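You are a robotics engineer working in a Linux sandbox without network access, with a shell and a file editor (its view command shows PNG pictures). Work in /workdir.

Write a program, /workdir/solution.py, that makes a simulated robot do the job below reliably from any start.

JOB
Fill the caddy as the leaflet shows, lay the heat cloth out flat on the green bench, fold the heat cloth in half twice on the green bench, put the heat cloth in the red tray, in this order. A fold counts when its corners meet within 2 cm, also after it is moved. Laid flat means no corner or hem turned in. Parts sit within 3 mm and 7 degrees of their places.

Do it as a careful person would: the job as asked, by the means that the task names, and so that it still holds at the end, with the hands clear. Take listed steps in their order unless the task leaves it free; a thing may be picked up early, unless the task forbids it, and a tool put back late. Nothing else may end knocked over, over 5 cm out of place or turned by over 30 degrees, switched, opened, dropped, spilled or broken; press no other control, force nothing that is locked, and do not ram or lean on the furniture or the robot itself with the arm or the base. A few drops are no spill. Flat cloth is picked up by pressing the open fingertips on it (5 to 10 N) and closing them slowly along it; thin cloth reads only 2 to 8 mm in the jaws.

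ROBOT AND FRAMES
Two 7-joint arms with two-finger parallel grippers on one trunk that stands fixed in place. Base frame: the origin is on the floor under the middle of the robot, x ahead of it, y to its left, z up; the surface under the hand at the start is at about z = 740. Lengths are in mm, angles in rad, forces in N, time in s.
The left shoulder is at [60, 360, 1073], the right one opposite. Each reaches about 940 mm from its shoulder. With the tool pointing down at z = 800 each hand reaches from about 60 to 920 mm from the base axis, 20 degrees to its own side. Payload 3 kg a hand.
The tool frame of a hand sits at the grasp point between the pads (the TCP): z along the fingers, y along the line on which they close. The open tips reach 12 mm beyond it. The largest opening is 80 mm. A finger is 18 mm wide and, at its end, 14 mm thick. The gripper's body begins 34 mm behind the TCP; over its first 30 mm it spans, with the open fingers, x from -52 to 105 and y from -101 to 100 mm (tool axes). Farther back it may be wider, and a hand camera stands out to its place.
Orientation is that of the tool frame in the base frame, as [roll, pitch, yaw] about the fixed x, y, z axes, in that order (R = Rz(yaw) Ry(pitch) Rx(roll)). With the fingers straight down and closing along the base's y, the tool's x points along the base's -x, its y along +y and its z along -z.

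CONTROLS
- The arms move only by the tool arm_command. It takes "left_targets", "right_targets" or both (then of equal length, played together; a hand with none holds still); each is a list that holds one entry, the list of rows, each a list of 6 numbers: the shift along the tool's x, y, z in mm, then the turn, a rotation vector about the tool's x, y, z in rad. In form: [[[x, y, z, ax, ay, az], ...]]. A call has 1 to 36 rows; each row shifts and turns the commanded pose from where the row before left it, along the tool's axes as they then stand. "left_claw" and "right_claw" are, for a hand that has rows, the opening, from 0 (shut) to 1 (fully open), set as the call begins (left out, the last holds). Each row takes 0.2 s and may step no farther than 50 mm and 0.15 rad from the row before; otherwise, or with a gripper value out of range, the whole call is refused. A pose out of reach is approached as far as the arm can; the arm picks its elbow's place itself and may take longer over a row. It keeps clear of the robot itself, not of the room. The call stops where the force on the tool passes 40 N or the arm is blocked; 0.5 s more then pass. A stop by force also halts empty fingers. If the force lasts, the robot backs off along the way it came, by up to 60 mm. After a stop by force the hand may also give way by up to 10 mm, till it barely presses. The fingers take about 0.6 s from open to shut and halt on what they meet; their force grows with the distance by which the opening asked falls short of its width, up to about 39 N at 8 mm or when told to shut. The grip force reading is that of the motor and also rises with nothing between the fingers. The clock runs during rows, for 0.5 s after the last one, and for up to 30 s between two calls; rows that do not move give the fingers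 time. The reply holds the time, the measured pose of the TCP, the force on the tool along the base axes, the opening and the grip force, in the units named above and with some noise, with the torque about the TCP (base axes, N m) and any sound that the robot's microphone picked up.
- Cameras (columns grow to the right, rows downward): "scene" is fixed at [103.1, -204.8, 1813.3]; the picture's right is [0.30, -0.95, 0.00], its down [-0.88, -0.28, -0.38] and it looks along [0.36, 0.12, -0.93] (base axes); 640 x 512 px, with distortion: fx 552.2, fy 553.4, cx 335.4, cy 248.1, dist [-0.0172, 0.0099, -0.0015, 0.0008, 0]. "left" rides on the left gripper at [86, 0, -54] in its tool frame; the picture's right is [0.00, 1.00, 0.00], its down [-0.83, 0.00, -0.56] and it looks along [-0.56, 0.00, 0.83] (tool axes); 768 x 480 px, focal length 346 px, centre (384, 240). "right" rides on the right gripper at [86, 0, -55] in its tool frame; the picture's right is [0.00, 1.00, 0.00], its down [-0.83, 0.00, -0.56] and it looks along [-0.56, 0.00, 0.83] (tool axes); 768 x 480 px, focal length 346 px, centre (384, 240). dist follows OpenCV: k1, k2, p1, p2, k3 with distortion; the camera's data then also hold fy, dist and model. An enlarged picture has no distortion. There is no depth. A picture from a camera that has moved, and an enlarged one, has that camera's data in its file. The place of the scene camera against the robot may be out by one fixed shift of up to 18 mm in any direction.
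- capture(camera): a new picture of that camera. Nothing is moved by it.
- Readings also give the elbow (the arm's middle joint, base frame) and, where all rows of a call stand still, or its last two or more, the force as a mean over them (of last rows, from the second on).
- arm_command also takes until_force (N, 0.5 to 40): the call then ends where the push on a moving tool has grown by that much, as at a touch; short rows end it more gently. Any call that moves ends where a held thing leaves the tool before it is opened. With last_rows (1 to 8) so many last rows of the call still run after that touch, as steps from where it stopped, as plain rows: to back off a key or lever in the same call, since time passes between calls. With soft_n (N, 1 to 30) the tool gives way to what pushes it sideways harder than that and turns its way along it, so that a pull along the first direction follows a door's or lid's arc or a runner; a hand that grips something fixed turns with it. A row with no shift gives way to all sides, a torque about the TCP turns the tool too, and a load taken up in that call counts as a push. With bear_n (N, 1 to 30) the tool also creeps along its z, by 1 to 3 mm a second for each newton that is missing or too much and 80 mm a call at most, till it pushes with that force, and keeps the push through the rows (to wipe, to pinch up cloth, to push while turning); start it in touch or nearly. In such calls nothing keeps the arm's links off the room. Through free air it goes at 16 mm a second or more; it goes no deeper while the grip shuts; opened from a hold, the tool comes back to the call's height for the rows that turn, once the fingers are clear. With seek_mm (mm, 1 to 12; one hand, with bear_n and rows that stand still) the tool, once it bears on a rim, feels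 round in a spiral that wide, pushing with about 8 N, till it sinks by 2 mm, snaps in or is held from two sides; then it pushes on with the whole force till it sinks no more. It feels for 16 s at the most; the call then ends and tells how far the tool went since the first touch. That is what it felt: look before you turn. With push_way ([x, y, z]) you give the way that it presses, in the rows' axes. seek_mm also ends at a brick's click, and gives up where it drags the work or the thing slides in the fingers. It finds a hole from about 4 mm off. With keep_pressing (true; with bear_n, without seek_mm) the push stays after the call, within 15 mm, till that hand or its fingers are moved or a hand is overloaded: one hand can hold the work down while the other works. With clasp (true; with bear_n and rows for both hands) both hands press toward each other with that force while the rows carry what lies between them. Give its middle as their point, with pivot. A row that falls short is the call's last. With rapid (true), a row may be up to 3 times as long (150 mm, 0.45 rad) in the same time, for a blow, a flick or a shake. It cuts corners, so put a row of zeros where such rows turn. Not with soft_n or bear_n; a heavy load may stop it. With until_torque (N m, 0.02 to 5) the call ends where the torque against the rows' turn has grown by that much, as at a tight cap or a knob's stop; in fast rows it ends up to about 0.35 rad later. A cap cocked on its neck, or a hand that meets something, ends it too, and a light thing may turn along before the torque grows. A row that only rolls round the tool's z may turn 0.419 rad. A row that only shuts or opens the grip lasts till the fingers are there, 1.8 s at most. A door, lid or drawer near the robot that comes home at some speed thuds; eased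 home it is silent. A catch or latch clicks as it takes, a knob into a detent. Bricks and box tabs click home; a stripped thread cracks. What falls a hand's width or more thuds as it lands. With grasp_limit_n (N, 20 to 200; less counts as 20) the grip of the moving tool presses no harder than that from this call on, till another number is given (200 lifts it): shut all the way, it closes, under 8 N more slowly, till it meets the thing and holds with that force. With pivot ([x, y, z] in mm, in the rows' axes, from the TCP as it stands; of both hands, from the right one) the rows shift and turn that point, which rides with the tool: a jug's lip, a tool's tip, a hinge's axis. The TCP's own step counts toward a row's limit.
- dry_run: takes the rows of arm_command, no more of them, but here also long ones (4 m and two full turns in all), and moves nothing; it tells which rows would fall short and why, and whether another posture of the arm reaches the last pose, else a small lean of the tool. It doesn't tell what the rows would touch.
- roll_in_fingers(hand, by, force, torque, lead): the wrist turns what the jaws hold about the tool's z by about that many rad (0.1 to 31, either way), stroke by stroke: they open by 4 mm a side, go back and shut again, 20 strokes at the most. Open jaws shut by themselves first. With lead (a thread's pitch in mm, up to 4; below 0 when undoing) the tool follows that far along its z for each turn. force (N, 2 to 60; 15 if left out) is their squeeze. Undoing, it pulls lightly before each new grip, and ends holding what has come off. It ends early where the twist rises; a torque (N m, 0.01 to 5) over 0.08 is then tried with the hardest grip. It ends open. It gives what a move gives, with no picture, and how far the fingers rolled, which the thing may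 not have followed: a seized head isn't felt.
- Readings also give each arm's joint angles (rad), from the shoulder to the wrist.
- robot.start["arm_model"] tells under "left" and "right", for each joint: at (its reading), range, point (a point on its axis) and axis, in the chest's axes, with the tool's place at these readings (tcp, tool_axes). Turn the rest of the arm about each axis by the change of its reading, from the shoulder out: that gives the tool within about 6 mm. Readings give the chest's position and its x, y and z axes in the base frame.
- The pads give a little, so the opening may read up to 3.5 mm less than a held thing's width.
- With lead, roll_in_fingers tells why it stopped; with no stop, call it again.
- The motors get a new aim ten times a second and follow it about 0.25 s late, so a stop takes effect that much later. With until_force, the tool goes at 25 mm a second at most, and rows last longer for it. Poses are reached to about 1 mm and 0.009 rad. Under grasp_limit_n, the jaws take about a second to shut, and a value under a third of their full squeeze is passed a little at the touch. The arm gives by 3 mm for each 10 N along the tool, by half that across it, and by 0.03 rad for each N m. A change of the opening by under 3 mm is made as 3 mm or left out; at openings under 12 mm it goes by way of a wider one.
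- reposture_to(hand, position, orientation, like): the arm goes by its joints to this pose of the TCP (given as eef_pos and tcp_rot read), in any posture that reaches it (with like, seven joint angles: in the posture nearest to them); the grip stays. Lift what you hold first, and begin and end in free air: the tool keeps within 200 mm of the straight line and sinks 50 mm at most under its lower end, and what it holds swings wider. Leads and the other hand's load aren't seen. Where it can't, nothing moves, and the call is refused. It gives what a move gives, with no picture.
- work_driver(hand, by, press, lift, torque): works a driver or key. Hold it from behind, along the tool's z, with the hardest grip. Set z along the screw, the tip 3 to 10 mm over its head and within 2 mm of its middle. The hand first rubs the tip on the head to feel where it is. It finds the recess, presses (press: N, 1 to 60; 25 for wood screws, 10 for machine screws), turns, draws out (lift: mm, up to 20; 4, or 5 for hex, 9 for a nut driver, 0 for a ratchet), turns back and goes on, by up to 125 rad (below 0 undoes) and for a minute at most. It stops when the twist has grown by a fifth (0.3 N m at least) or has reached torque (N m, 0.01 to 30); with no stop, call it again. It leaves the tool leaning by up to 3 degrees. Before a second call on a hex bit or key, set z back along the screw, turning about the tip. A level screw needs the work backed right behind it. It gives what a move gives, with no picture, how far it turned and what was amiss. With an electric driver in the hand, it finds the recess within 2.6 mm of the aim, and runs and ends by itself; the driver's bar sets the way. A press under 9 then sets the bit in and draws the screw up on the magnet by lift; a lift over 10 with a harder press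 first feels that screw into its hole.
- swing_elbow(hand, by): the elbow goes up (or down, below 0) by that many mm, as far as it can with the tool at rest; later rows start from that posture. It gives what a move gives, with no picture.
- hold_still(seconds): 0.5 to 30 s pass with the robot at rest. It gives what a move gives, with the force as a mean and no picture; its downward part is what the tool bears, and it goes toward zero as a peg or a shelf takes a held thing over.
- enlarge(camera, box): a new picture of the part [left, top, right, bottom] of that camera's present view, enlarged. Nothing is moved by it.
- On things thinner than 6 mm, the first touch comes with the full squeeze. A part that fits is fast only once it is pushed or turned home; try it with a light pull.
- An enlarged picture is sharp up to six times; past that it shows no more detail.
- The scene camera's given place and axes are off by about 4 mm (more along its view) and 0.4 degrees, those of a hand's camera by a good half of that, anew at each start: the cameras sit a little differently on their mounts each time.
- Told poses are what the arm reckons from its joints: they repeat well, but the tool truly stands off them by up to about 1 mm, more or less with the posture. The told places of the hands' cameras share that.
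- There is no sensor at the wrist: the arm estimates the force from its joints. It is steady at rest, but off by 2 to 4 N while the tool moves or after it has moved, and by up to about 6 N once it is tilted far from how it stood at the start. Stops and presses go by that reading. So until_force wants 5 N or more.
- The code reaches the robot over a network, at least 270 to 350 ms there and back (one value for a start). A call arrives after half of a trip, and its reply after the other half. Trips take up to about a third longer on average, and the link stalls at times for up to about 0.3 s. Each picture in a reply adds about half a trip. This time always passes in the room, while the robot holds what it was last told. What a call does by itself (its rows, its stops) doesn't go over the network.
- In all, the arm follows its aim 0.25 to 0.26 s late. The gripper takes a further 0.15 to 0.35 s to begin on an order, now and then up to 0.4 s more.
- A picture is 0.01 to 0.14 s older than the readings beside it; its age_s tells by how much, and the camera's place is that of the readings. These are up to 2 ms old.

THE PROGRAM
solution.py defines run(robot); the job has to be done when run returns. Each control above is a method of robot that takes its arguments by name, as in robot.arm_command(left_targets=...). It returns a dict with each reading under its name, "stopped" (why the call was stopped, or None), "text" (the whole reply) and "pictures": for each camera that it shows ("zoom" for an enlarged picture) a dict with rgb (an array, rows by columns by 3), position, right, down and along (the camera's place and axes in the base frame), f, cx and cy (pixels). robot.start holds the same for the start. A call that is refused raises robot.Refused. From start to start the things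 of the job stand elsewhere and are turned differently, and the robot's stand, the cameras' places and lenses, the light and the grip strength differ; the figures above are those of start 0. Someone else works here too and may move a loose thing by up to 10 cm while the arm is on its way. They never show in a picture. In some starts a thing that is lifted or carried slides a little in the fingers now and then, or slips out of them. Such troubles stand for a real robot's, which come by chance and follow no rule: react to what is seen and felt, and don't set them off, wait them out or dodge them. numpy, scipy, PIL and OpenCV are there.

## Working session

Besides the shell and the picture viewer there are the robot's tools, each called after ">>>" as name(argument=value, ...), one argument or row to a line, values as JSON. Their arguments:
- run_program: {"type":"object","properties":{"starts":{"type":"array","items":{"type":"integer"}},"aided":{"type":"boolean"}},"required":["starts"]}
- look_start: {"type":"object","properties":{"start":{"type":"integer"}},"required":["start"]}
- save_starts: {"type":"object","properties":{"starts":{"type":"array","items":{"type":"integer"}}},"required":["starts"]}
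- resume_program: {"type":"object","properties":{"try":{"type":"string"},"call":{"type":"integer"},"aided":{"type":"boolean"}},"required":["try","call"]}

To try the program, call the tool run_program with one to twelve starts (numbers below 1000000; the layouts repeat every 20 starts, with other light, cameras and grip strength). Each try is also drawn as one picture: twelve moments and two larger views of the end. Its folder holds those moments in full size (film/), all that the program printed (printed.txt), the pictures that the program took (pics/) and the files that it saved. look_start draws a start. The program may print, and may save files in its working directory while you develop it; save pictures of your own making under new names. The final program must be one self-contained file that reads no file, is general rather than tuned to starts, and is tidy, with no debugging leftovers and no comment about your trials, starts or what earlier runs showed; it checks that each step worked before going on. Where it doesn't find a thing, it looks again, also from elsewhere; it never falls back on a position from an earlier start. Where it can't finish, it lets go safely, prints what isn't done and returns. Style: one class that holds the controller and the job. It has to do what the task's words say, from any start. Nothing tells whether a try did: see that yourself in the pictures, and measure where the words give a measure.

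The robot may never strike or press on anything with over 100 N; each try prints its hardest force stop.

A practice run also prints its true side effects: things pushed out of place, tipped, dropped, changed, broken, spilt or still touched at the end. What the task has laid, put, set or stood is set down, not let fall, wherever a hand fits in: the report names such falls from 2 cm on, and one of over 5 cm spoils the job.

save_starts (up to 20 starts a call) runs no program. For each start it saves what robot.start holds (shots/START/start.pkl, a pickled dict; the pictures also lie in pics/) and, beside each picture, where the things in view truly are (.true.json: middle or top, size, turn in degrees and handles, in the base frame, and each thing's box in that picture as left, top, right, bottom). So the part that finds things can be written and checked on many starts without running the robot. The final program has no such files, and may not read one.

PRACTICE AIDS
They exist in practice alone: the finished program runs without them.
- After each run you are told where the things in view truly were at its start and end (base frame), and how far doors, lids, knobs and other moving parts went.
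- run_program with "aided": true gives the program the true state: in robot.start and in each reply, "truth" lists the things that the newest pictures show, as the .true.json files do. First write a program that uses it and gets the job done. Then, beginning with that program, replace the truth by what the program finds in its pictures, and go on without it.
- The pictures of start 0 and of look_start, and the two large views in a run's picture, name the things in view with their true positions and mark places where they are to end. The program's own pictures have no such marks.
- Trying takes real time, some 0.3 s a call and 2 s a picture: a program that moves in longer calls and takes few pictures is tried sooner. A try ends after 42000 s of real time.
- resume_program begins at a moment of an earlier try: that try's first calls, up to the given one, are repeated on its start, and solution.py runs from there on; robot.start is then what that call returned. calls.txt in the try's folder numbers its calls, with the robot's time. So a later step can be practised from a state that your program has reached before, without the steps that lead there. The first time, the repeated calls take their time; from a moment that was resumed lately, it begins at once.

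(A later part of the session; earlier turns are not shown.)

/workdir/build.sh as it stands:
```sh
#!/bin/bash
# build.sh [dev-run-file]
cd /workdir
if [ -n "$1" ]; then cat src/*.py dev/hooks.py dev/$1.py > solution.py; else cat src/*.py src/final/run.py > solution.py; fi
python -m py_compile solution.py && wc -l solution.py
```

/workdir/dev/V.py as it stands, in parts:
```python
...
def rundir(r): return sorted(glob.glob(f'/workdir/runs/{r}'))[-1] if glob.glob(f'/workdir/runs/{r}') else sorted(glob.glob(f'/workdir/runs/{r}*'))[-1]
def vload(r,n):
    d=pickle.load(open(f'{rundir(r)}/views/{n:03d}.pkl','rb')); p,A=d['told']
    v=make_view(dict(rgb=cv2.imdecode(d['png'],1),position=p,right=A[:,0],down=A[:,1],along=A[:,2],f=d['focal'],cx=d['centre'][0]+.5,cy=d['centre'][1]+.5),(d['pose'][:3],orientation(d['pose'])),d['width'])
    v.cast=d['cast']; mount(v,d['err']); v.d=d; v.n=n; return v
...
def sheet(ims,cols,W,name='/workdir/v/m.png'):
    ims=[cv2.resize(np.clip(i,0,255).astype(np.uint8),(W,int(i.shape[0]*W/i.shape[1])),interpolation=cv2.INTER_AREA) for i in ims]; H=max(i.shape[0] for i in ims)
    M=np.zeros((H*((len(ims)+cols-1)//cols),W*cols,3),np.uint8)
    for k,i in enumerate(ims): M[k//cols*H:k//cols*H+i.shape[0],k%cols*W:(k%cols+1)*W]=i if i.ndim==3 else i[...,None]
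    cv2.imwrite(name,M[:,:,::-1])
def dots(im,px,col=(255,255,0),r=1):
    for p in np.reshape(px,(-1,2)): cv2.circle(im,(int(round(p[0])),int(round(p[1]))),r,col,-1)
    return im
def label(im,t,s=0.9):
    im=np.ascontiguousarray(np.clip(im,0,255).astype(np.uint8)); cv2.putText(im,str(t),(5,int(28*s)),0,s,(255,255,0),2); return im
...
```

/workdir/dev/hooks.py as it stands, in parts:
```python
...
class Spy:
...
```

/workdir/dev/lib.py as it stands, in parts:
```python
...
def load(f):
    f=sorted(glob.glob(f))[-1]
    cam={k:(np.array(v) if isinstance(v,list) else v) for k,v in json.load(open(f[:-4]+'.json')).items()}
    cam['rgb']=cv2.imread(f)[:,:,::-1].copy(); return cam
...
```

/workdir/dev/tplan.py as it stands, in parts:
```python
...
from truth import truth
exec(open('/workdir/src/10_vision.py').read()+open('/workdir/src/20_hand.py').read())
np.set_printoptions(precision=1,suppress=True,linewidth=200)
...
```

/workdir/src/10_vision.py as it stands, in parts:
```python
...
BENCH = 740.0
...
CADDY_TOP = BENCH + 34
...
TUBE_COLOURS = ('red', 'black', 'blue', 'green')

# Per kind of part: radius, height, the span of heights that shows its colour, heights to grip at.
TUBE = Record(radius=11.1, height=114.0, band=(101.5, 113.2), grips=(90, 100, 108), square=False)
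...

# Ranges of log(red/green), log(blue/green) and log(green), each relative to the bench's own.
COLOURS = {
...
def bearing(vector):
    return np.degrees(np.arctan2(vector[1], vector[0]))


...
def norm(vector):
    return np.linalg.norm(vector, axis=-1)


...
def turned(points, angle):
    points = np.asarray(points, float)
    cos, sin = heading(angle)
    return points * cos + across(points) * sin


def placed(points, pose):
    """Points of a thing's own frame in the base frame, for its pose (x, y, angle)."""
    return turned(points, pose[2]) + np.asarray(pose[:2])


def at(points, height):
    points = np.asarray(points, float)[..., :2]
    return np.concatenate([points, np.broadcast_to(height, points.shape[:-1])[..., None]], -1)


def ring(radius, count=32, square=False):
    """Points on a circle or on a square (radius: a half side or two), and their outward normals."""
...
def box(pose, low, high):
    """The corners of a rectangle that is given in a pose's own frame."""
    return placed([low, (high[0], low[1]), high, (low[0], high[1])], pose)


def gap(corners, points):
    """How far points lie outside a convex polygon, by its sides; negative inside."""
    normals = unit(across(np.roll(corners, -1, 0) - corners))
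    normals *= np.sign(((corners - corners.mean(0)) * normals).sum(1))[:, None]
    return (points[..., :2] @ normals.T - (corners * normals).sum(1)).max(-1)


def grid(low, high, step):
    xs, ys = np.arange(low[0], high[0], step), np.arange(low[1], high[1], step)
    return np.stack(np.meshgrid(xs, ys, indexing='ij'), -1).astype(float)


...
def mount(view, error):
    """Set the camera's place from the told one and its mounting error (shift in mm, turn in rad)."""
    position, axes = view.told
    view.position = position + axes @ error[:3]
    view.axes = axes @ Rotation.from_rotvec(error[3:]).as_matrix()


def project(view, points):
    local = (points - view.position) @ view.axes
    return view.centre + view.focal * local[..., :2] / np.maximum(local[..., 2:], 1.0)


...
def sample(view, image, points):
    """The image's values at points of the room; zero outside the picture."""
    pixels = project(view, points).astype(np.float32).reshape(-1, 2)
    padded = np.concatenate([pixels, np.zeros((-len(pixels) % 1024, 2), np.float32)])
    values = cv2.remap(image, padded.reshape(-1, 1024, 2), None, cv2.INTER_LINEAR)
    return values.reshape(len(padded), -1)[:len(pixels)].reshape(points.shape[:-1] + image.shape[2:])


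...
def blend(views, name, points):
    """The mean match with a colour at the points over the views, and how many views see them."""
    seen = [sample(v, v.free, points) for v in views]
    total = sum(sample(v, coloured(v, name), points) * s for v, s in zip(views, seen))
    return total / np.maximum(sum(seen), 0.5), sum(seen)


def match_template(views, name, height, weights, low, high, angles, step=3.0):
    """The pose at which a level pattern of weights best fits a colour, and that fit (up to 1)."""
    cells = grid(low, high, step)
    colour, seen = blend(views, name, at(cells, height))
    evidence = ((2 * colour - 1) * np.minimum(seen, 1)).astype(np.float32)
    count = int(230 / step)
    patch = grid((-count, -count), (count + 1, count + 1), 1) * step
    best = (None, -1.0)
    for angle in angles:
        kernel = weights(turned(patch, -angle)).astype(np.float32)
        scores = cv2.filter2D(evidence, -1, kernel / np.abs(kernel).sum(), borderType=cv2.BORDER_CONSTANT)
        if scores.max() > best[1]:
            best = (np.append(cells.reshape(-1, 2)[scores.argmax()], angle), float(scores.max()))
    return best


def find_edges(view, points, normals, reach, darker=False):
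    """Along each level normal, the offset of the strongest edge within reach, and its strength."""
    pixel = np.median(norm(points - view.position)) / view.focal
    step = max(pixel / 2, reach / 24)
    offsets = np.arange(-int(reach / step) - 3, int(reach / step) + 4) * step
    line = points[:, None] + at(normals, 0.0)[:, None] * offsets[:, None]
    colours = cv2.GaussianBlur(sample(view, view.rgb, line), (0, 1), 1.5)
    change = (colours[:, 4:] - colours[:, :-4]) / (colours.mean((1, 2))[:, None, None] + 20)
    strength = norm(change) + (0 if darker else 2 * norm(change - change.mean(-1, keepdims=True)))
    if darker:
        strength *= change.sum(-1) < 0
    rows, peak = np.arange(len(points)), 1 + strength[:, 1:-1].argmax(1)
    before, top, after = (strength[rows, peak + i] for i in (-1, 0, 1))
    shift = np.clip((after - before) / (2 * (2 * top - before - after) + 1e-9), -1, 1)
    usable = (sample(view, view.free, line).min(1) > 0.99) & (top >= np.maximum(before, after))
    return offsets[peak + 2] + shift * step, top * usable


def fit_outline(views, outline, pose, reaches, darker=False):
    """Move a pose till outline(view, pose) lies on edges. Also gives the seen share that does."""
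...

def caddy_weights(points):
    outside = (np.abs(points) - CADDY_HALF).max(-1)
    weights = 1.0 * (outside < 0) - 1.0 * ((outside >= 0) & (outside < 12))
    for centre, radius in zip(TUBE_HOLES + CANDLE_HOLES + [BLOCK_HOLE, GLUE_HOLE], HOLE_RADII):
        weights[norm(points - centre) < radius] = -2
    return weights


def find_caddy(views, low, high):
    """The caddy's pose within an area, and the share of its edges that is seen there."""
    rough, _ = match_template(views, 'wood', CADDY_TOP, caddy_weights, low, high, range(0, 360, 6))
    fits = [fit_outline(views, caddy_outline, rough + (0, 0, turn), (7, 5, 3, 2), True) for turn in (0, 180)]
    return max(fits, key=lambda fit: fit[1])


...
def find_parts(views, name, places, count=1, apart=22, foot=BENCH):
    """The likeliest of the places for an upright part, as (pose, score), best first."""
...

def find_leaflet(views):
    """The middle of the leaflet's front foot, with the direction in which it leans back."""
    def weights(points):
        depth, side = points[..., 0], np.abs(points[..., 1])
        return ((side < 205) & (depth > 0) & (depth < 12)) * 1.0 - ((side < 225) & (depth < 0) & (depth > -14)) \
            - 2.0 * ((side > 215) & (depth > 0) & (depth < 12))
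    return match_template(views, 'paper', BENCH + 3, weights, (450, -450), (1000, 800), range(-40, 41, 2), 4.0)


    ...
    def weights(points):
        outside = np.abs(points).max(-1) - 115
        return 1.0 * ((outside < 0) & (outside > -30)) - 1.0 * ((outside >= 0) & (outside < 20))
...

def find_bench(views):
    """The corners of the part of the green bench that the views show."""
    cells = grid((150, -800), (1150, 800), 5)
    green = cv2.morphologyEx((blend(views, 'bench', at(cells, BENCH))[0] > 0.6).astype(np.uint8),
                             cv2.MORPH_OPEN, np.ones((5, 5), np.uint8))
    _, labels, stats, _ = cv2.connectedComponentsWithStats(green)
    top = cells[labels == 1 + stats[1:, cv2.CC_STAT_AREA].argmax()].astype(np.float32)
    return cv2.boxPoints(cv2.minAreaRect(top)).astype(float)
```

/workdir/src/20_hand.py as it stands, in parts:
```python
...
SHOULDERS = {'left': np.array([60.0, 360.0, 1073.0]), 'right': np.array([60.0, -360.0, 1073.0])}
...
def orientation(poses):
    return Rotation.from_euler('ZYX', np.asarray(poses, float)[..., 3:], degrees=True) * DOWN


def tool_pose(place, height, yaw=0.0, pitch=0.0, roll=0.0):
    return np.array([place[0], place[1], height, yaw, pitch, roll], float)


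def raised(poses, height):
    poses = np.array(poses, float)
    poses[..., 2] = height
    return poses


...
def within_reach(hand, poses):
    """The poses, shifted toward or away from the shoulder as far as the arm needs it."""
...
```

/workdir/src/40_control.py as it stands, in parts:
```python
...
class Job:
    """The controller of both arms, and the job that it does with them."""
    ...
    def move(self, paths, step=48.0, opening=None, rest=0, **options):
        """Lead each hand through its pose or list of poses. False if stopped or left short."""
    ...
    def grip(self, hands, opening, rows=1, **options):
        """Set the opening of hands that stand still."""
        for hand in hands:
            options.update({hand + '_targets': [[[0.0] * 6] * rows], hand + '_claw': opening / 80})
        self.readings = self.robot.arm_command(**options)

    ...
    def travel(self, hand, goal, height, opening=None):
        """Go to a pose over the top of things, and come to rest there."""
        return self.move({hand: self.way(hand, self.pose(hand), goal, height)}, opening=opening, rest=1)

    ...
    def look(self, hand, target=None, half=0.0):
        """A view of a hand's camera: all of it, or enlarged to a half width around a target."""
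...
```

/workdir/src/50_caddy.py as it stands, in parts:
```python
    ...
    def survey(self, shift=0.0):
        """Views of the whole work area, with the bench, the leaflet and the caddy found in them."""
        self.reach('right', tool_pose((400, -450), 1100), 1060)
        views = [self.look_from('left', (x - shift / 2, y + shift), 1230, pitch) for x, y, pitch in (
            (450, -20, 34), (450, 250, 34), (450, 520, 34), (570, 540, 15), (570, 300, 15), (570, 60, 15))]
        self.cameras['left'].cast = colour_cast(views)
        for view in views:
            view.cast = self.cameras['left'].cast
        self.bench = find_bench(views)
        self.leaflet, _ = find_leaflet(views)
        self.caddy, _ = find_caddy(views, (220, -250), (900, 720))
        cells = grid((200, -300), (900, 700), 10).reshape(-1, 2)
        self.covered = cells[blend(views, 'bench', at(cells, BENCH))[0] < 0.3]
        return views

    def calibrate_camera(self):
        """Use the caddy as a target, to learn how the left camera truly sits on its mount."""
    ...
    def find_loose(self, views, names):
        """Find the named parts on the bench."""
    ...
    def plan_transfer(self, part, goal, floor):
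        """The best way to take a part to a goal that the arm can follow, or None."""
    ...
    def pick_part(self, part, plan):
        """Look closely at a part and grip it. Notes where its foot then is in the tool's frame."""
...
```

```bash
cd /workdir
cat > dev/run_drop.py <<'E'
def run(robot):
    job = Job(Spy(robot)); rng = np.random.default_rng(len(os.getcwd()) + int(os.getcwd().split('start')[-1]))
    views = job.survey(); job.calibrate_camera(); job.find_loose(views, list(TUBE_COLOURS) + ['candle', 'candle', 'block', 'glue'])
    for name in ('red', 'black', 'green', 'blue', 'candle', 'block', 'glue'):
        part = [p for p in job.loose if p.name == name][0]
        plan = job.plan_transfer(part, part.pose, BENCH)
        if plan and job.pick_part(part, plan):
            job.move({'left': job.pose('left') + (0, 0, 45, 0, 0, 0)}, step=20)
            job.move({'left': job.pose('left') + (0, 0, 0, 0, rng.choice([-1, 1]) * 12, 0)})
            job.grip(['left'], 50, rows=3); job.move({'left': raised(job.pose('left'), 930)})
    job.note('dropped', job.nv); views = job.survey(); T = {}
    for n in range(job.nv - 5, job.nv + 1):
        for t in pickle.load(open(f'views/{n:03d}.pkl', 'rb'))['truth']:
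            if t['name'].split()[-1] in ('tube', 'candle', 'block', 'bottle'): T[t['name'], tuple(np.round(t['centre'], -1))] = t
    for t in T.values():
        job.note(t)
        if t['tilt'] > 20 and t['centre'][2] > 700:
            c = np.array(t['centre']); yaw = bearing(c - SHOULDERS['left'])
            pose = tool_pose(c, 1080, yaw, 34); pose[:3] -= orientation(pose).apply(job.cameras['left'].offset)
            job.travel('left', within_reach('left', pose[None])[0], 1000, 80); job.look('left', c, 110); job.note('closeup', job.nv, t['name'])
E
./build.sh run_drop
```

```text
978 solution.py
```

>>> run_program(
  starts=[40,41,47,56],
  aided=true,
)

```text
start 40: the program ran to its end; ended at 203 s after 115 calls; force stops 0; side effects: none; picture: runs/032_start40/film.png
truly, at the start (base frame, mm): wooden caddy middle [434.0, 250.0, 757.0], turned 25.0 degrees; green stringer tube middle [587.0, 342.0, 797.0], turned -82.0 degrees; red stringer tube middle [608.0, 216.0, 797.0], turned -75.0 degrees; blue stringer tube middle [428.0, 53.0, 797.0], turned -102.0 degrees; black stringer tube middle [591.0, 126.0, 797.0], turned -124.0 degrees; short candle middle [283.0, 350.0, 779.0], turned -97.0 degrees; short candle middle [257.0, 141.0, 779.0], turned -62.0 degrees; candle block middle [532.0, 37.0, 765.0], turned -132.0 degrees; glue bottle middle [347.0, -111.0, 784.0], turned 85.0 degrees; heat cloth middle [491.0, -115.0, 759.0], its own corners [[451.0, -11.0, 741.0], [424.0, -156.0, 753.0], [492.0, -268.0, 753.0], [606.0, -71.0, 741.0]], 37% lying open; green bench top [570.0, -107.0, 740.0], turned 90.0 degrees; leaflet middle [771.0, 85.0, 873.0], turned -80.0 degrees; red tray middle [440.0, -485.0, 755.0], turned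 -90.0 degrees
truly, at the end (base frame, mm): wooden caddy middle [434.0, 250.0, 757.0], turned 25.0 degrees; green stringer tube middle [490.0, 388.0, 751.0], turned -109.0 degrees; red stringer tube middle [579.0, 305.0, 751.0], turned 145.0 degrees; blue stringer tube middle [373.0, 81.0, 751.0], turned -116.0 degrees; black stringer tube middle [584.0, 34.0, 751.0], turned 45.0 degrees; short candle middle [283.0, 350.0, 779.0], turned -97.0 degrees; candle block middle [576.0, 0.0, 753.0], turned -128.0 degrees; glue bottle middle [296.0, -61.0, 754.0], turned 46.0 degrees; heat cloth middle [491.0, -115.0, 759.0], its own corners [[451.0, -11.0, 741.0], [424.0, -156.0, 753.0], [492.0, -268.0, 753.0], [606.0, -71.0, 741.0]], 37% lying open; green bench top [570.0, -107.0, 740.0], turned 90.0 degrees; kit tray top [440.0, -485.0, 744.0], turned -90.0 degrees; red tray middle [440.0, -485.0, 755.0], turned -90.0 degrees

start 41: the program ran to its end; ended at 189 s after 116 calls; force stops 0; side effects: none; picture: runs/032_start41/film.png
truly, at the start (base frame, mm): wooden caddy middle [622.0, 442.0, 757.0], turned 170.0 degrees; green stringer tube middle [615.0, 309.0, 797.0], turned -89.0 degrees; red stringer tube middle [674.0, 297.0, 797.0], turned -68.0 degrees; blue stringer tube middle [591.0, 164.0, 797.0], turned -65.0 degrees; black stringer tube middle [718.0, 58.0, 797.0], turned -79.0 degrees; short candle middle [504.0, 272.0, 779.0], turned -123.0 degrees; short candle middle [383.0, 342.0, 779.0], turned -121.0 degrees; candle block middle [603.0, 235.0, 765.0], turned 101.0 degrees; glue bottle middle [425.0, 175.0, 784.0], turned -49.0 degrees; heat cloth middle [546.0, -106.0, 760.0], its own corners [[539.0, -5.0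, 741.0], [491.0, -136.0, 753.0], [505.0, -260.0, 762.0], [667.0, -60.0, 741.0]], 37% lying open; green bench top [670.0, -57.0, 740.0], turned 90.0 degrees; kit tray top [540.0, -435.0, 744.0], turned -90.0 degrees; leaflet middle [867.0, 215.0, 873.0], turned -89.0 degrees
truly, at the end (base frame, mm): wooden caddy middle [622.0, 442.0, 757.0], turned 170.0 degrees; green stringer tube middle [675.0, 312.0, 751.0], turned -85.0 degrees; red stringer tube middle [615.0, 274.0, 751.0], turned -79.0 degrees; blue stringer tube middle [528.0, 169.0, 751.0], turned -100.0 degrees; black stringer tube middle [660.0, 74.0, 751.0], turned -98.0 degrees; short candle middle [504.0, 272.0, 779.0], turned -123.0 degrees; short candle middle [349.0, 329.0, 749.0], turned -77.0 degrees; candle block middle [511.0, 221.0, 765.0], turned 95.0 degrees; glue bottle middle [349.0, 196.0, 754.0], turned -106.0 degrees; heat cloth middle [546.0, -106.0, 760.0], its own corners [[539.0, -5.0, 741.0], [491.0, -136.0, 753.0], [505.0, -260.0, 762.0], [667.0, -60.0, 741.0]], 37% lying open; green bench top [670.0, -57.0, 740.0], turned 90.0 degrees; kit tray top [540.0, -435.0, 744.0], turned -90.0 degrees; red tray middle [540.0, -435.0, 755.0], turned -90.0 degrees

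start 47: the program ran to its end; ended at 194 s after 116 calls; force stops 0; side effects: none; picture: runs/032_start47/film.png
truly, at the start (base frame, mm): wooden caddy middle [425.0, 160.0, 757.0], turned -64.0 degrees; green stringer tube middle [485.0, 374.0, 797.0], turned -62.0 degrees; red stringer tube middle [593.0, 285.0, 797.0], turned -114.0 degrees; blue stringer tube middle [574.0, 229.0, 797.0], turned -60.0 degrees; black stringer tube middle [553.0, 113.0, 797.0], turned -92.0 degrees; short candle middle [424.0, 359.0, 779.0], turned -79.0 degrees; short candle middle [279.0, 314.0, 779.0], turned -125.0 degrees; candle block middle [618.0, 75.0, 765.0], turned 82.0 degrees; glue bottle middle [507.0, 304.0, 784.0], turned 15.0 degrees; heat cloth middle [498.0, -114.0, 763.0], its own corners [[503.0, -33.0, 741.0], [423.0, -134.0, 741.0], [492.0, -257.0, 741.0], [569.0, -38.0, 741.0]], 26% lying open; green bench top [570.0, -57.0, 740.0], turned 90.0 degrees; kit tray top [440.0, -435.0, 744.0], turned -90.0 degrees; leaflet middle [774.0, 292.0, 873.0], turned -85.0 degrees; red tray middle [440.0, -435.0, 755.0], turned -90.0 degrees
truly, at the end (base frame, mm): wooden caddy middle [425.0, 160.0, 757.0], turned -64.0 degrees; green stringer tube middle [438.0, 273.0, 751.0], turned -68.0 degrees; red stringer tube middle [539.0, 260.0, 751.0], turned -72.0 degrees; blue stringer tube middle [624.0, 195.0, 751.0], turned 56.0 degrees; black stringer tube middle [520.0, 212.0, 751.0], turned -100.0 degrees; short candle middle [291.0, 521.0, 749.0], turned 112.0 degrees; short candle middle [279.0, 314.0, 779.0], turned -125.0 degrees; candle block middle [572.0, 84.0, 753.0], turned 60.0 degrees; glue bottle middle [589.0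, 317.0, 754.0], turned 121.0 degrees; heat cloth middle [498.0, -114.0, 763.0], its own corners [[503.0, -33.0, 741.0], [423.0, -134.0, 741.0], [492.0, -257.0, 741.0], [569.0, -38.0, 741.0]], 26% lying open; green bench top [570.0, -57.0, 740.0], turned 90.0 degrees; kit tray top [440.0, -435.0, 744.0], turned -90.0 degrees; leaflet middle [774.0, 293.0, 873.0], turned -85.0 degrees; red tray middle [440.0, -435.0, 755.0], turned -90.0 degrees

start 56: the program ran to its end; ended at 209 s after 116 calls; force stops 0; side effects: none; picture: runs/032_start56/film.png
truly, at the start (base frame, mm): wooden caddy middle [519.0, 327.0, 757.0], turned -82.0 degrees; green stringer tube middle [617.0, 415.0, 797.0], turned -101.0 degrees; red stringer tube middle [622.0, 293.0, 797.0], turned -71.0 degrees; blue stringer tube middle [617.0, 201.0, 797.0], turned -62.0 degrees; black stringer tube middle [615.0, 124.0, 797.0], turned -69.0 degrees; short candle middle [412.0, 466.0, 779.0], turned -113.0 degrees; short candle middle [356.0, 261.0, 779.0], turned -127.0 degrees; candle block middle [559.0, 172.0, 765.0], turned -37.0 degrees; glue bottle middle [445.0, 543.0, 784.0], turned 109.0 degrees; heat cloth middle [537.0, -24.0, 759.0], its own corners [[526.0, 71.0, 747.0], [455.0, -52.0, 741.0], [499.0, -168.0, 741.0], [672.0, 14.0, 741.0]], 30% lying open; green bench top [670.0, -7.0, 740.0], turned 90.0 degrees; kit tray top [540.0, -385.0, 744.0], turned -90.0 degrees; leaflet middle [829.0, 302.0, 873.0], turned -99.0 degrees; red tray middle [540.0, -385.0, 755.0], turned -90.0 degrees
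truly, at the end (base frame, mm): wooden caddy middle [519.0, 327.0, 757.0], turned -82.0 degrees; green stringer tube middle [669.0, 434.0, 751.0], turned -69.0 degrees; red stringer tube middle [654.0, 356.0, 751.0], turned 120.0 degrees; blue stringer tube middle [544.0, 210.0, 751.0], turned -104.0 degrees; black stringer tube middle [666.0, 167.0, 751.0], turned -44.0 degrees; short candle middle [445.0, 483.0, 749.0], turned -60.0 degrees; short candle middle [356.0, 261.0, 779.0], turned -127.0 degrees; candle block middle [537.0, 121.0, 753.0], turned -18.0 degrees; glue bottle middle [502.0, 591.0, 754.0], turned 130.0 degrees; heat cloth middle [537.0, -24.0, 759.0], its own corners [[526.0, 71.0, 747.0], [455.0, -52.0, 741.0], [499.0, -168.0, 741.0], [672.0, 14.0, 741.0]], 30% lying open; green bench top [670.0, -7.0, 740.0], turned 90.0 degrees; kit tray top [540.0, -385.0, 744.0], turned -90.0 degrees; red tray middle [540.0, -385.0, 755.0], turned -90.0 degrees; leaflet middle [830.0, 302.0, 873.0], turned -99.0 degrees
```

```bash
cd /workdir && grep -h "dropped" runs/032_*/log.txt; grep -h "'name'" runs/032_start47/log.txt | cut -c1-230 | head -4; python - <<'E'
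exec(open('/workdir/dev/V.py').read().split("if __name__")[0])
ims=[]
for s in (40,41,47,56):
    r=f'032_start{s}'; L=[l.split() for l in open(rundir(r)+'/log.txt') if 'closeup' in l]
    for l in L: v=vload(r,int(l[2])); ims.append(label(v.rgb[:,84:684],f'{s} {l[2]} {l[3]}'))
sheet(ims,7,270)
E
```

```text
[154] dropped 18
[144] dropped 17
[145] dropped 18
[158] dropped 18
[170] {'name': 'green stringer tube', 'centre': [438.0, 273.0, 751.0], 'size': [22.0, 22.0, 114.0], 'yaw': -68.0, 'tilt': 90, 'foot_top_z': [735.0, 767.0]}
[174] {'name': 'red stringer tube', 'centre': [539.0, 260.0, 751.0], 'size': [22.0, 22.0, 114.0], 'yaw': -72.0, 'tilt': 90, 'foot_top_z': [736.0, 766.0]}
[177] {'name': 'blue stringer tube', 'centre': [624.0, 195.0, 751.0], 'size': [22.0, 22.0, 114.0], 'yaw': 56.0, 'tilt': 90, 'foot_top_z': [736.0, 766.0]}
[179] {'name': 'black stringer tube', 'centre': [520.0, 212.0, 751.0], 'size': [22.0, 22.0, 114.0], 'yaw': -100.0, 'tilt': 90, 'foot_top_z': [736.0, 766.0]}
```

View /workdir/v/m.png

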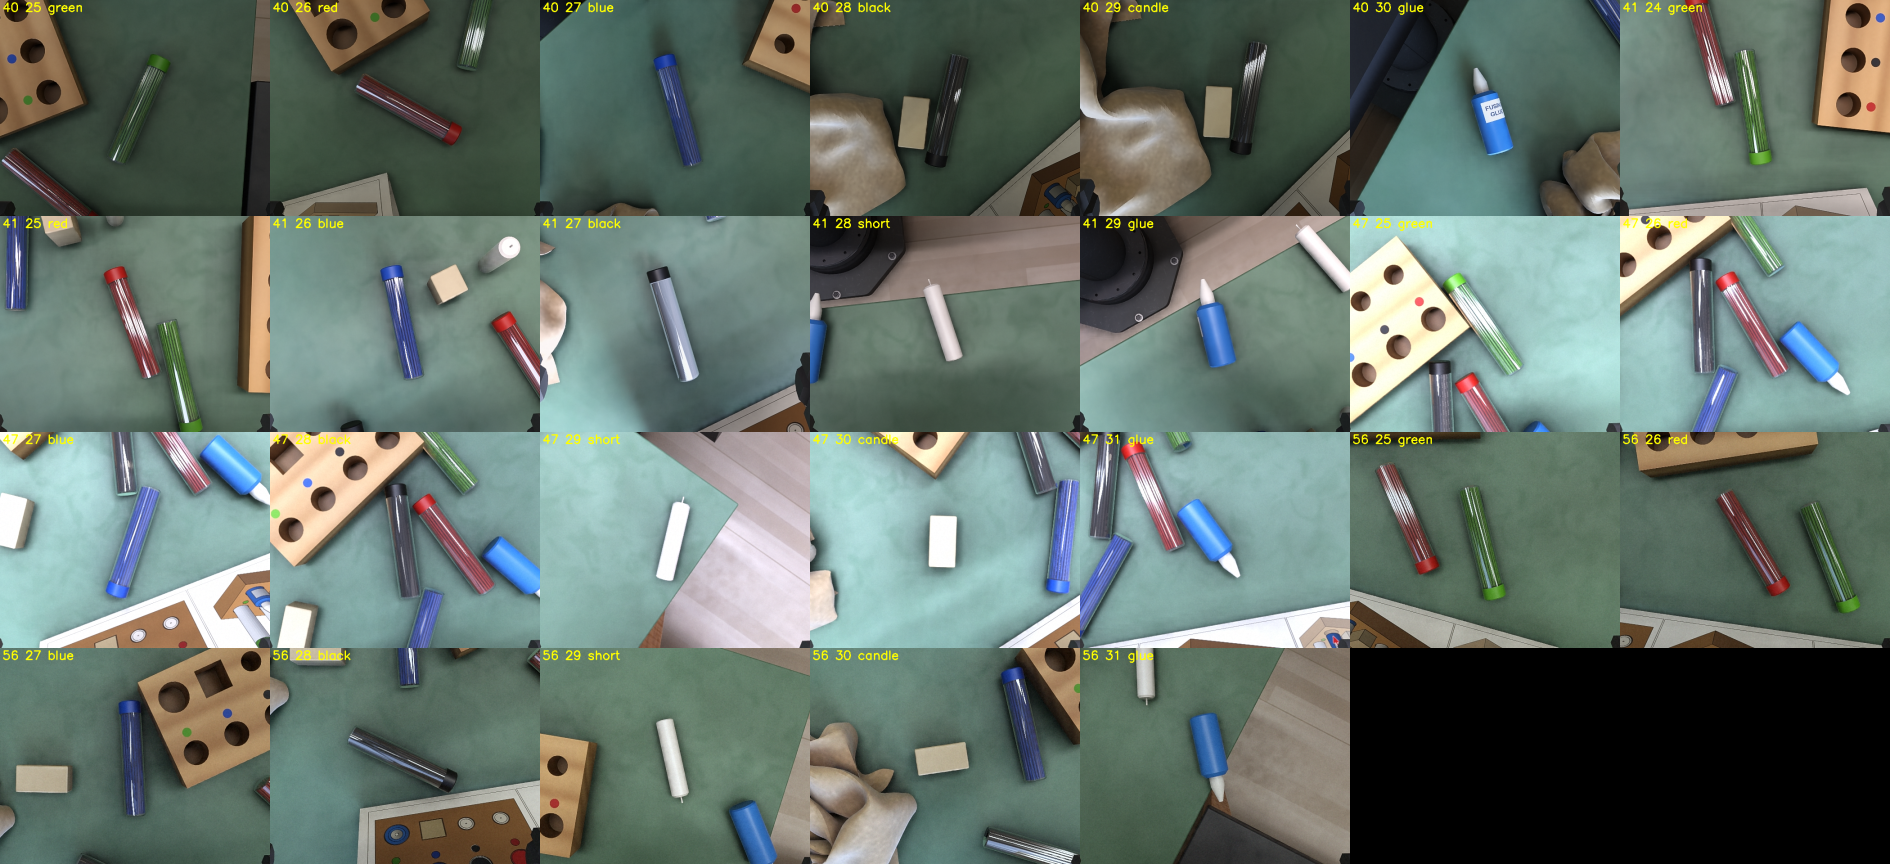

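```bash
cd /workdir && python - <<'E'
p='src/10_vision.py'; s=open(p).read()
a=s.index('def match_template('); b=s.index('def find_edges(')
s=s[:a]+'''def match_template(views, pattern, height, low, high, angles, step=3.0):
    """The pose at which a level pattern fits best, and that fit (up to 1).

    The pattern gives, for points of its own frame, a weight for or against each of some colours.
    """
    cells = grid(low, high, step)
    count = int(230 / step)
    patch = grid((-count, -count), (count + 1, count + 1), 1) * step
    evidence = {}
    for name in pattern(patch):
        colour, seen = blend(views, name, at(cells, height))
        evidence[name] = ((2 * colour - 1) * np.minimum(seen, 1)).astype(np.float32)
    best = (None, -1.0)
    for angle in angles:
        kernels = pattern(turned(patch, -angle))
        scores = sum(cv2.filter2D(evidence[name], -1, kernel.astype(np.float32), borderType=cv2.BORDER_CONSTANT)
                     for name, kernel in kernels.items()) / sum(np.abs(kernel).sum() for kernel in kernels.values())
        if scores.max() > best[1]:
            best = (np.append(cells.reshape(-1, 2)[scores.argmax()], angle), float(scores.max()))
    return best


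'''+s[b:]
s=s.replace("def caddy_weights(points):","def caddy_pattern(points):").replace("        weights[norm(points - centre) < radius] = -2\n    return weights","        weights[norm(points - centre) < radius] = -2\n    return {'wood': weights}")
s=s.replace("match_template(views, 'wood', CADDY_TOP, caddy_weights, low,","match_template(views, caddy_pattern, CADDY_TOP, low,")
a=s.index('def find_leaflet('); b=s.index('def find_bench(')
s=s[:a]+'''def find_lying(views, name, low, high, step):
    """The pose of the middle of a part that lies on the bench, and how well it fits there."""
    part = PARTS[name]
    half = np.array([part.band[1] / 2, part.radius])

    def pattern(points):
        outside = (np.abs(points) - half).max(-1)
        return {'bench': 1.0 * ((outside > 1) & (outside < 9)) - (outside < -1), name: 0.6 * (outside < -1)}

    def outline(_, pose):
        points, normals = ring(half, 48, square=True)
        return at(placed(points, pose), BENCH + part.radius), turned(normals, pose[2])

    pose, score = match_template(views, pattern, BENCH + part.radius, low, high, range(0, 180, 6), step)
    return fit_outline(views, outline, pose, (4, 3, 2))[0], score


def top_forward(view, name, pose):
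    """The pose of a lying part, turned so that it points from its foot to its cap, wick or nozzle."""
    part = PARTS[name]

    def contrast(trial):
        probes = np.array(part.tip)[:, None, None] + grid((-1, -2), (1.1, 2.1), 0.5) + (part.band[1] / 2, 0)
        colours = sample(view, np.log(view.rgb + 10), at(placed(probes, trial), BENCH + part.radius)).mean(1)
        return np.sort(np.minimum(norm(colours[0] - colours[1]), norm(colours[0] - colours[2])))[-3:].mean()

    return max((pose, pose + (0, 0, 180)), key=contrast)


def find_leaflet(views):
    """The middle of the leaflet's front foot, with the direction in which it leans back."""
    def pattern(points):
        depth, side = points[..., 0], np.abs(points[..., 1])
        foot, before = (depth > 0) & (depth < 12), (depth < 0) & (depth > -14)
        return {'paper': 1.0 * (foot & (side < 205)) - (before & (side < 225)) - 2 * (foot & (side > 215))}
    return match_template(views, pattern, BENCH + 3, (450, -450), (1000, 800), range(-40, 41, 2), 4.0)


def find_tray(views):
    def pattern(points):
        outside = np.abs(points).max(-1) - 115
        return {'red': 1.0 * ((outside < 0) & (outside > -30)) - ((outside >= 0) & (outside < 20))}
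    return match_template(views, pattern, BENCH + 30, (200, -750), (900, 100), range(-44, 46, 2))


'''+s[b:]
a=s.index('# Per kind of part'); b=s.index('# Ranges of log')
s=s[:a]+'''# Per kind of part: the band of heights that shows its colour, the heights to grip it at, and
# three points at the top of its body, of which the first looks unlike the other two.
TUBE = Record(radius=11.1, height=114.0, band=(101.5, 113.2), grips=(90, 100, 108), square=False,
              tip=((-8, 0), (-16, 0), (-19, 0)))
PARTS = {
    **{colour: TUBE for colour in TUBE_COLOURS},
    'candle': Record(radius=9.0, height=85.0, band=(0.0, 74.8), grips=(58, 65, 72), square=False,
                     tip=((4.5, 0), (4.5, -4), (4.5, 4))),
    'block': Record(radius=12.8, height=50.0, band=(0.3, 49.6), grips=(42, 46, 50), square=True,
                    tip=((0, 0), (0, 0), (0, 0))),
    'glue': Record(radius=13.8, height=88.0, band=(0.0, 62.0), grips=(57, 61, 65), square=False,
                   tip=((11, 0), (11, -13), (11, 13))),
}

'''+s[b:]
open(p,'w').write(s)
E
cat > dev/tlying.py <<'E'
exec(open('/workdir/dev/V.py').read().split("if __name__")[0])
NAME={'short candle':'candle','candle block':'block','glue bottle':'glue',**{c+' stringer tube':c for c in TUBE_COLOURS}}
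ims=[]
for s in (40,41,47,56):
    r=f'032_start{s}'; log=open(rundir(r)+'/log.txt').read().split('\n'); n0=int([l for l in log if 'dropped' in l][0].split()[-1])
    S=[vload(r,n) for n in range(n0+1,n0+7)]; S0=[vload(r,n) for n in range(1,7)]; C=vload(r,n0+7)
    for v in S+S0: v.cast=C.cast; mount(v,C.d['err'])
    out=[]
    for i,l in enumerate(log):
        if 'closeup' not in l: continue
        t=eval(log[i-1].split('] ',1)[1]); n=NAME[t['name']]; c=np.array(t['centre'][:2])
        p,q=find_lying(S,n,(200,-400),(900,720),3.); q0=find_lying(S0,n,(200,-400),(900,720),3.)[1]
        up=find_parts(S,n,grid(c-70,c+70,2.5).reshape(-1,2))
        v=vload(r,int(l.split()[2])); p2,q2=find_lying([v],n,c-90,c+90,1.5); p2=top_forward(v,n,p2)
        out.append(f"{n} e{norm(p[:2]-c):.0f} {q:.2f}/{q0:.2f}/up{up[0][1] if up else 0:.2f} close e{norm(p2[:2]-c):.0f} {q2:.2f}")
        L=PARTS[n].band[1]/2; im=label(v.rgb,''); dots(im,project(v,at(placed(ring(np.array([L,PARTS[n].radius]),32,True)[0],p2),750)),r=2); dots(im,project(v,at(placed([[L,0]],p2),750)),(255,0,255),7); ims.append(im[80:400,224:544])
    print(s,*out,sep='\n   ')
sheet(ims,9,180)
E
time python dev/tlying.py
```

```text
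40
   green e3 0.53/0.27/up0.20 close e99 0.23
   red e2 0.67/0.64/up0.00 close e2 0.69
   blue e2 0.82/0.27/up0.28 close e3 0.88
   black e1 0.59/0.53/up0.00 close e1 0.77
   block e150 0.62/0.62/up0.22 close e1 0.83
   glue e13 0.58/0.54/up0.23 close e15 0.81
41
   green e208 0.47/0.17/up0.00 close e2 0.75
   red e616 0.64/0.64/up0.00 close e3 0.70
   blue e3 0.71/0.17/up0.00 close e3 0.81
   black e2 0.66/0.52/up0.00 close e2 0.46
   candle e1 0.70/0.54/up0.16 close e1 0.79
   glue e12 0.78/0.48/up0.29 close e14 0.92
47
   green e202 0.48/0.27/up0.00 close e3 0.36
   red e609 0.64/0.64/up0.00 close e3 0.69
   blue e1 0.77/0.27/up0.00 close e2 0.81
   black e3 0.62/0.54/up0.16 close e3 0.71
   candle e1 0.83/0.51/up0.16 close e4 0.95
   block e519 0.76/0.62/up0.29 close e2 0.95
   glue e15 0.62/0.37/up0.40 close e15 0.71
56
   green e80 0.49/0.16/up0.00 close e2 0.64
   red e715 0.65/0.64/up0.00 close e2 0.79
   blue e0 0.57/0.16/up0.00 close e1 0.74
   black e2 0.63/0.54/up0.10 close e2 0.71
   candle e1 0.85/0.58/up0.42 close e3 0.96
   block e365 0.76/0.62/up0.38 close e2 0.96
   glue e12 0.71/0.46/up0.40 close e15 0.81
real	0m38.072s
user	0m37.735s
sys	0m0.448s
```

View /workdir/v/m.png

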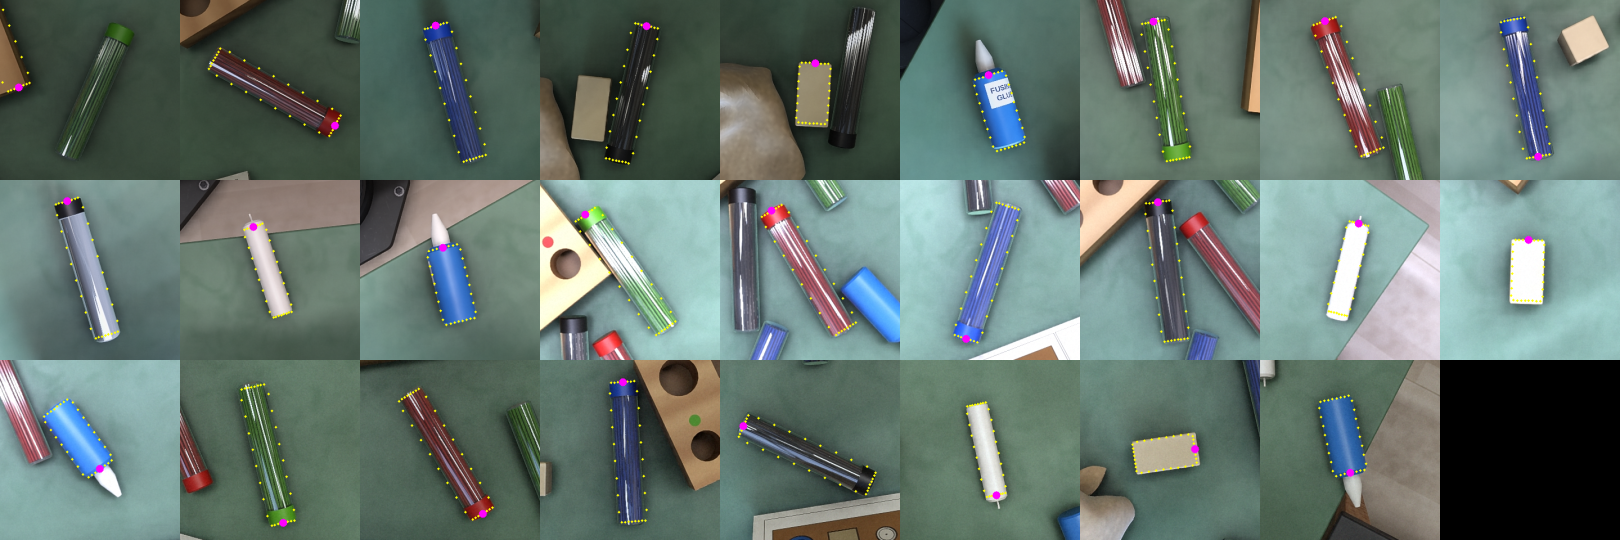

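```bash
cd /workdir && python - <<'E'
p='src/10_vision.py'; s=open(p).read()
a=s.index('def match_template('); b=s.index('def find_edges(')
s=s[:a]+'''def match_pattern(cells, maps, pattern, angles):
    """The pose at which a level pattern best fits maps of the cells, and that fit from 0 to 1.

    For points of its own frame, the pattern gives one set of weights, for or against, for each map.
    """
    step = cells[1, 0, 0] - cells[0, 0, 0]
    count = int(230 / step)
    patch = grid((-count, -count), (count + 1, count + 1), 1) * step
    best = (None, -1.0)
    for angle in angles:
        scores = 1
        for values, weights in zip(maps, pattern(turned(patch, -angle))):
            kernel = (weights / np.abs(weights).sum()).astype(np.float32)
            scores *= 0.5 + cv2.filter2D(np.float32(values - 0.5), -1, kernel, borderType=cv2.BORDER_CONSTANT)
        if scores.max() > best[1]:
            best = (np.append(cells.reshape(-1, 2)[scores.argmax()], angle), float(scores.max()))
    return best


def match_colour(views, name, height, weights, cells, angles):
    """The pose at which a level pattern of weights best fits one colour."""
    colour, seen = blend(views, name, at(cells, height))
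    return match_pattern(cells, [np.where(seen > 0.5, colour, 0.5)], lambda points: [weights(points)], angles)[0]


'''+s[b:]
s=s.replace("def caddy_pattern(points):","def caddy_weights(points):").replace("    return {'wood': weights}","    return weights")
s=s.replace("rough, _ = match_template(views, caddy_pattern, CADDY_TOP, low, high, range(0, 360, 6))","rough = match_colour(views, 'wood', CADDY_TOP, caddy_weights, grid(low, high, 3), range(0, 360, 6))")
a=s.index('def find_lying('); b=s.index('def find_bench(')
s=s[:a]+'''def find_lying(views, name, cells, allowed=True):
    """The pose of the middle of a part that lies on the bench, and how well it fits there."""
    part = PARTS[name]
    half = np.array([part.band[1] / 2, part.radius])
    points = at(cells, BENCH + part.radius)
    colour, seen = blend(views, name, points)
    mean = sum(sample(v, v.tints - v.cast, points) * sample(v, v.free, points)[..., None] for v in views)
    levels = np.uint8(np.clip(128 + mean / np.maximum(seen, 0.5)[..., None] * (100, 100, 30), 0, 255))
    around = cv2.medianBlur(levels, 2 * int(45 / (cells[1, 0, 0] - cells[0, 0, 0])) + 1)
    stands_out = np.clip(norm(levels - np.float32(around)) / 10 - 0.6, 0, 1)

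    def pattern(local):
        outside = (np.abs(local) - half).max(-1)
        band = (outside < -1) & (local[..., 0] > part.band[0] - half[0])
        return 1.0 * (outside < -1), -1.0 * ((outside > 2) & (outside < 9)), 1.0 * band

    def outline(_, pose):
        rim, normals = ring(half, 48, square=True)
        return at(placed(rim, pose), BENCH + part.radius), turned(normals, pose[2])

    pose, score = match_pattern(cells, [stands_out, stands_out, colour * allowed], pattern, range(0, 360, 6))
    return fit_outline(views, outline, pose, (4, 3, 2))[0], score


def top_forward(view, name, pose):
    """The pose of a lying part, turned so that it points from its foot to its cap, wick or nozzle."""
    part = PARTS[name]

    def top_likeness(trial):
        patch = grid((-24, -15), (14, 15.1), 0.5) + (part.band[1] / 2, 0)
        colours = sample(view, np.log(view.rgb + 10), at(placed(patch, trial), BENCH + part.radius))
        if part is TUBE:  # the cap is plain and ends in a step; the rods are striped
            profile = colours[:, 14:47].mean(1)
            stripes = norm(np.diff(colours[30:42, 16:45].mean(0), 2, axis=0)).mean()
            return norm(profile[20:38] - profile[14:32]).max(), stripes
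        profile = colours[53:61].mean(0)
        side = 7 if name == 'candle' else 22
        return max(min(norm(profile[i] - profile[i - side]), norm(profile[i] - profile[i + side])) for i in range(26, 35)), 0

    print('      ',name,np.array(top_likeness(pose)),np.array(top_likeness(pose + (0, 0, 180))))
    return max((pose, pose + (0, 0, 180)), key=lambda p: top_likeness(p)[0]-3*top_likeness(p)[1])


def find_leaflet(views):
    """The middle of the leaflet's front foot, with the direction in which it leans back."""
    def weights(points):
        depth, side = points[..., 0], np.abs(points[..., 1])
        foot, before = (depth > 0) & (depth < 12), (depth < 0) & (depth > -14)
        return 1.0 * (foot & (side < 205)) - (before & (side < 225)) - 2 * (foot & (side > 215))
    return match_colour(views, 'paper', BENCH + 3, weights, grid((450, -450), (1000, 800), 4), range(-40, 41, 2))


def find_tray(views):
    def weights(points):
        outside = np.abs(points).max(-1) - 115
        return 1.0 * ((outside < 0) & (outside > -30)) - ((outside >= 0) & (outside < 20))
    return match_colour(views, 'red', BENCH + 30, weights, grid((200, -750), (900, 100), 3), range(-44, 46, 2))


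'''+s[b:]
a=s.index('# Per kind of part'); b=s.index('# Ranges of log')
s=s[:a]+'''# Per kind of part: the band of heights that shows its colour, and the heights to grip it at.
TUBE = Record(radius=11.1, height=114.0, band=(101.5, 113.2), grips=(90, 100, 108), square=False)
PARTS = {
    **{colour: TUBE for colour in TUBE_COLOURS},
    'candle': Record(radius=9.0, height=85.0, band=(0.0, 74.8), grips=(58, 65, 72), square=False),
    'block': Record(radius=12.8, height=50.0, band=(0.3, 49.6), grips=(42, 46, 50), square=True),
    'glue': Record(radius=13.8, height=88.0, band=(0.0, 62.0), grips=(57, 61, 65), square=False),
}

'''+s[b:]
open(p,'w').write(s)
p='dev/tlying.py'; s=open(p).read()
s=s.replace("p,q=find_lying(S,n,(200,-400),(900,720),3.); q0=find_lying(S0,n,(200,-400),(900,720),3.)[1]","K=C.d['known']; G=grid((200,-400),(900,720),3.); ok=(gap(K['bench'],G)<10)&(gap(box(K['leaflet'],(0,-210),(193,210)),G)>0)&(gap(box(K['caddy'],(-85,-55),(85,55)),G)>0); p,q=find_lying(S,n,G,ok); q0=find_lying(S0,n,G,ok)[1]")
s=s.replace("find_lying([v],n,c-90,c+90,1.5)","find_lying([v],n,grid(c-100,c+100,1.5))")
open(p,'w').write(s)
E
sed -i 's/self.leaflet, _ = find_leaflet/self.leaflet = find_leaflet/' src/50_caddy.py; time python dev/tlying.py
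```

```text
       green [0.97 0.02] [0.12 0.4 ]
       red [0.83 0.03] [0.04 0.4 ]
       blue [0.02 0.31] [0.69 0.02]
       black [0.62 0.02] [0.04 0.37]
       block [0.67 0.  ] [0.87 0.  ]
       glue [0.59 0.  ] [0.11 0.  ]
40
   green e3 0.81/0.29/up0.20 close e3 0.74
   red e697 0.78/0.77/up0.00 close e2 0.88
   blue e2 0.55/0.34/up0.28 close e3 0.76
   black e2 0.43/0.29/up0.00 close e1 0.69
   block e254 0.73/0.72/up0.22 close e59 0.42
   glue e13 0.39/0.39/up0.23 close e15 0.60
       green [0.77 0.01] [0.08 0.66]
       red [0.69 0.02] [0.09 0.35]
       blue [1.03 0.02] [0.07 0.38]
       black [1.84 0.03] [0.02 0.07]
       candle [0.02 0.  ] [0.27 0.  ]
       glue [1.42 0.  ] [0.15 0.  ]
41
   green e3 0.58/0.26/up0.00 close e2 0.79
   red e2 0.66/0.48/up0.00 close e3 0.84
   blue e3 0.78/0.26/up0.00 close e3 0.90
   black e2 0.70/0.36/up0.00 close e2 0.77
   candle e1 0.67/0.44/up0.16 close e1 0.84
   glue e12 0.53/0.49/up0.29 close e14 0.81
       green [0.52 0.02] [0.04 0.36]
       red [1.16 0.02] [0.09 0.22]
       blue [0.52 0.02] [0.04 0.24]
       black [0.02 0.13] [0.76 0.03]
       candle [0.02 0.  ] [0.28 0.  ]
       block [0.16 0.  ] [0.27 0.  ]
       glue [1.67 0.  ] [0.11 0.  ]
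47
   green e3 0.38/0.23/up0.00 close e3 0.66
   red e2 0.66/0.56/up0.00 close e3 0.77
   blue e2 0.77/0.23/up0.00 close e0 0.85
   black e59 0.51/0.32/up0.16 close e2 0.58
   candle e1 0.57/0.34/up0.16 close e1 0.74
   block e325 0.68/0.69/up0.29 close e2 0.73
   glue e15 0.41/0.32/up0.40 close e15 0.49
       green [0.72 0.03] [0.06 0.62]
       red [0.85 0.03] [0.1  0.57]
       blue [0.58 0.03] [0.09 0.4 ]
       black [0.89 0.04] [0.18 0.58]
       candle [1.37 0.  ] [0.12 0.  ]
       block [0.25 0.  ] [0.18 0.  ]
       glue [0.75 0.  ] [0.17 0.  ]
56
   green e4 0.46/0.30/up0.00 close e3 0.83
   red e2 0.84/0.63/up0.00 close e1 0.91
   blue e0 0.57/0.23/up0.00 close e1 0.66
   black e2 0.53/0.27/up0.10 close e2 0.61
   candle e589 0.71/0.74/up0.42 close e2 0.94
   block e3 0.70/0.64/up0.38 close e2 0.83
   glue e12 0.54/0.40/up0.40 close e15 0.81
real	1m17.192s
user	1m16.875s
sys	0m0.448s
```

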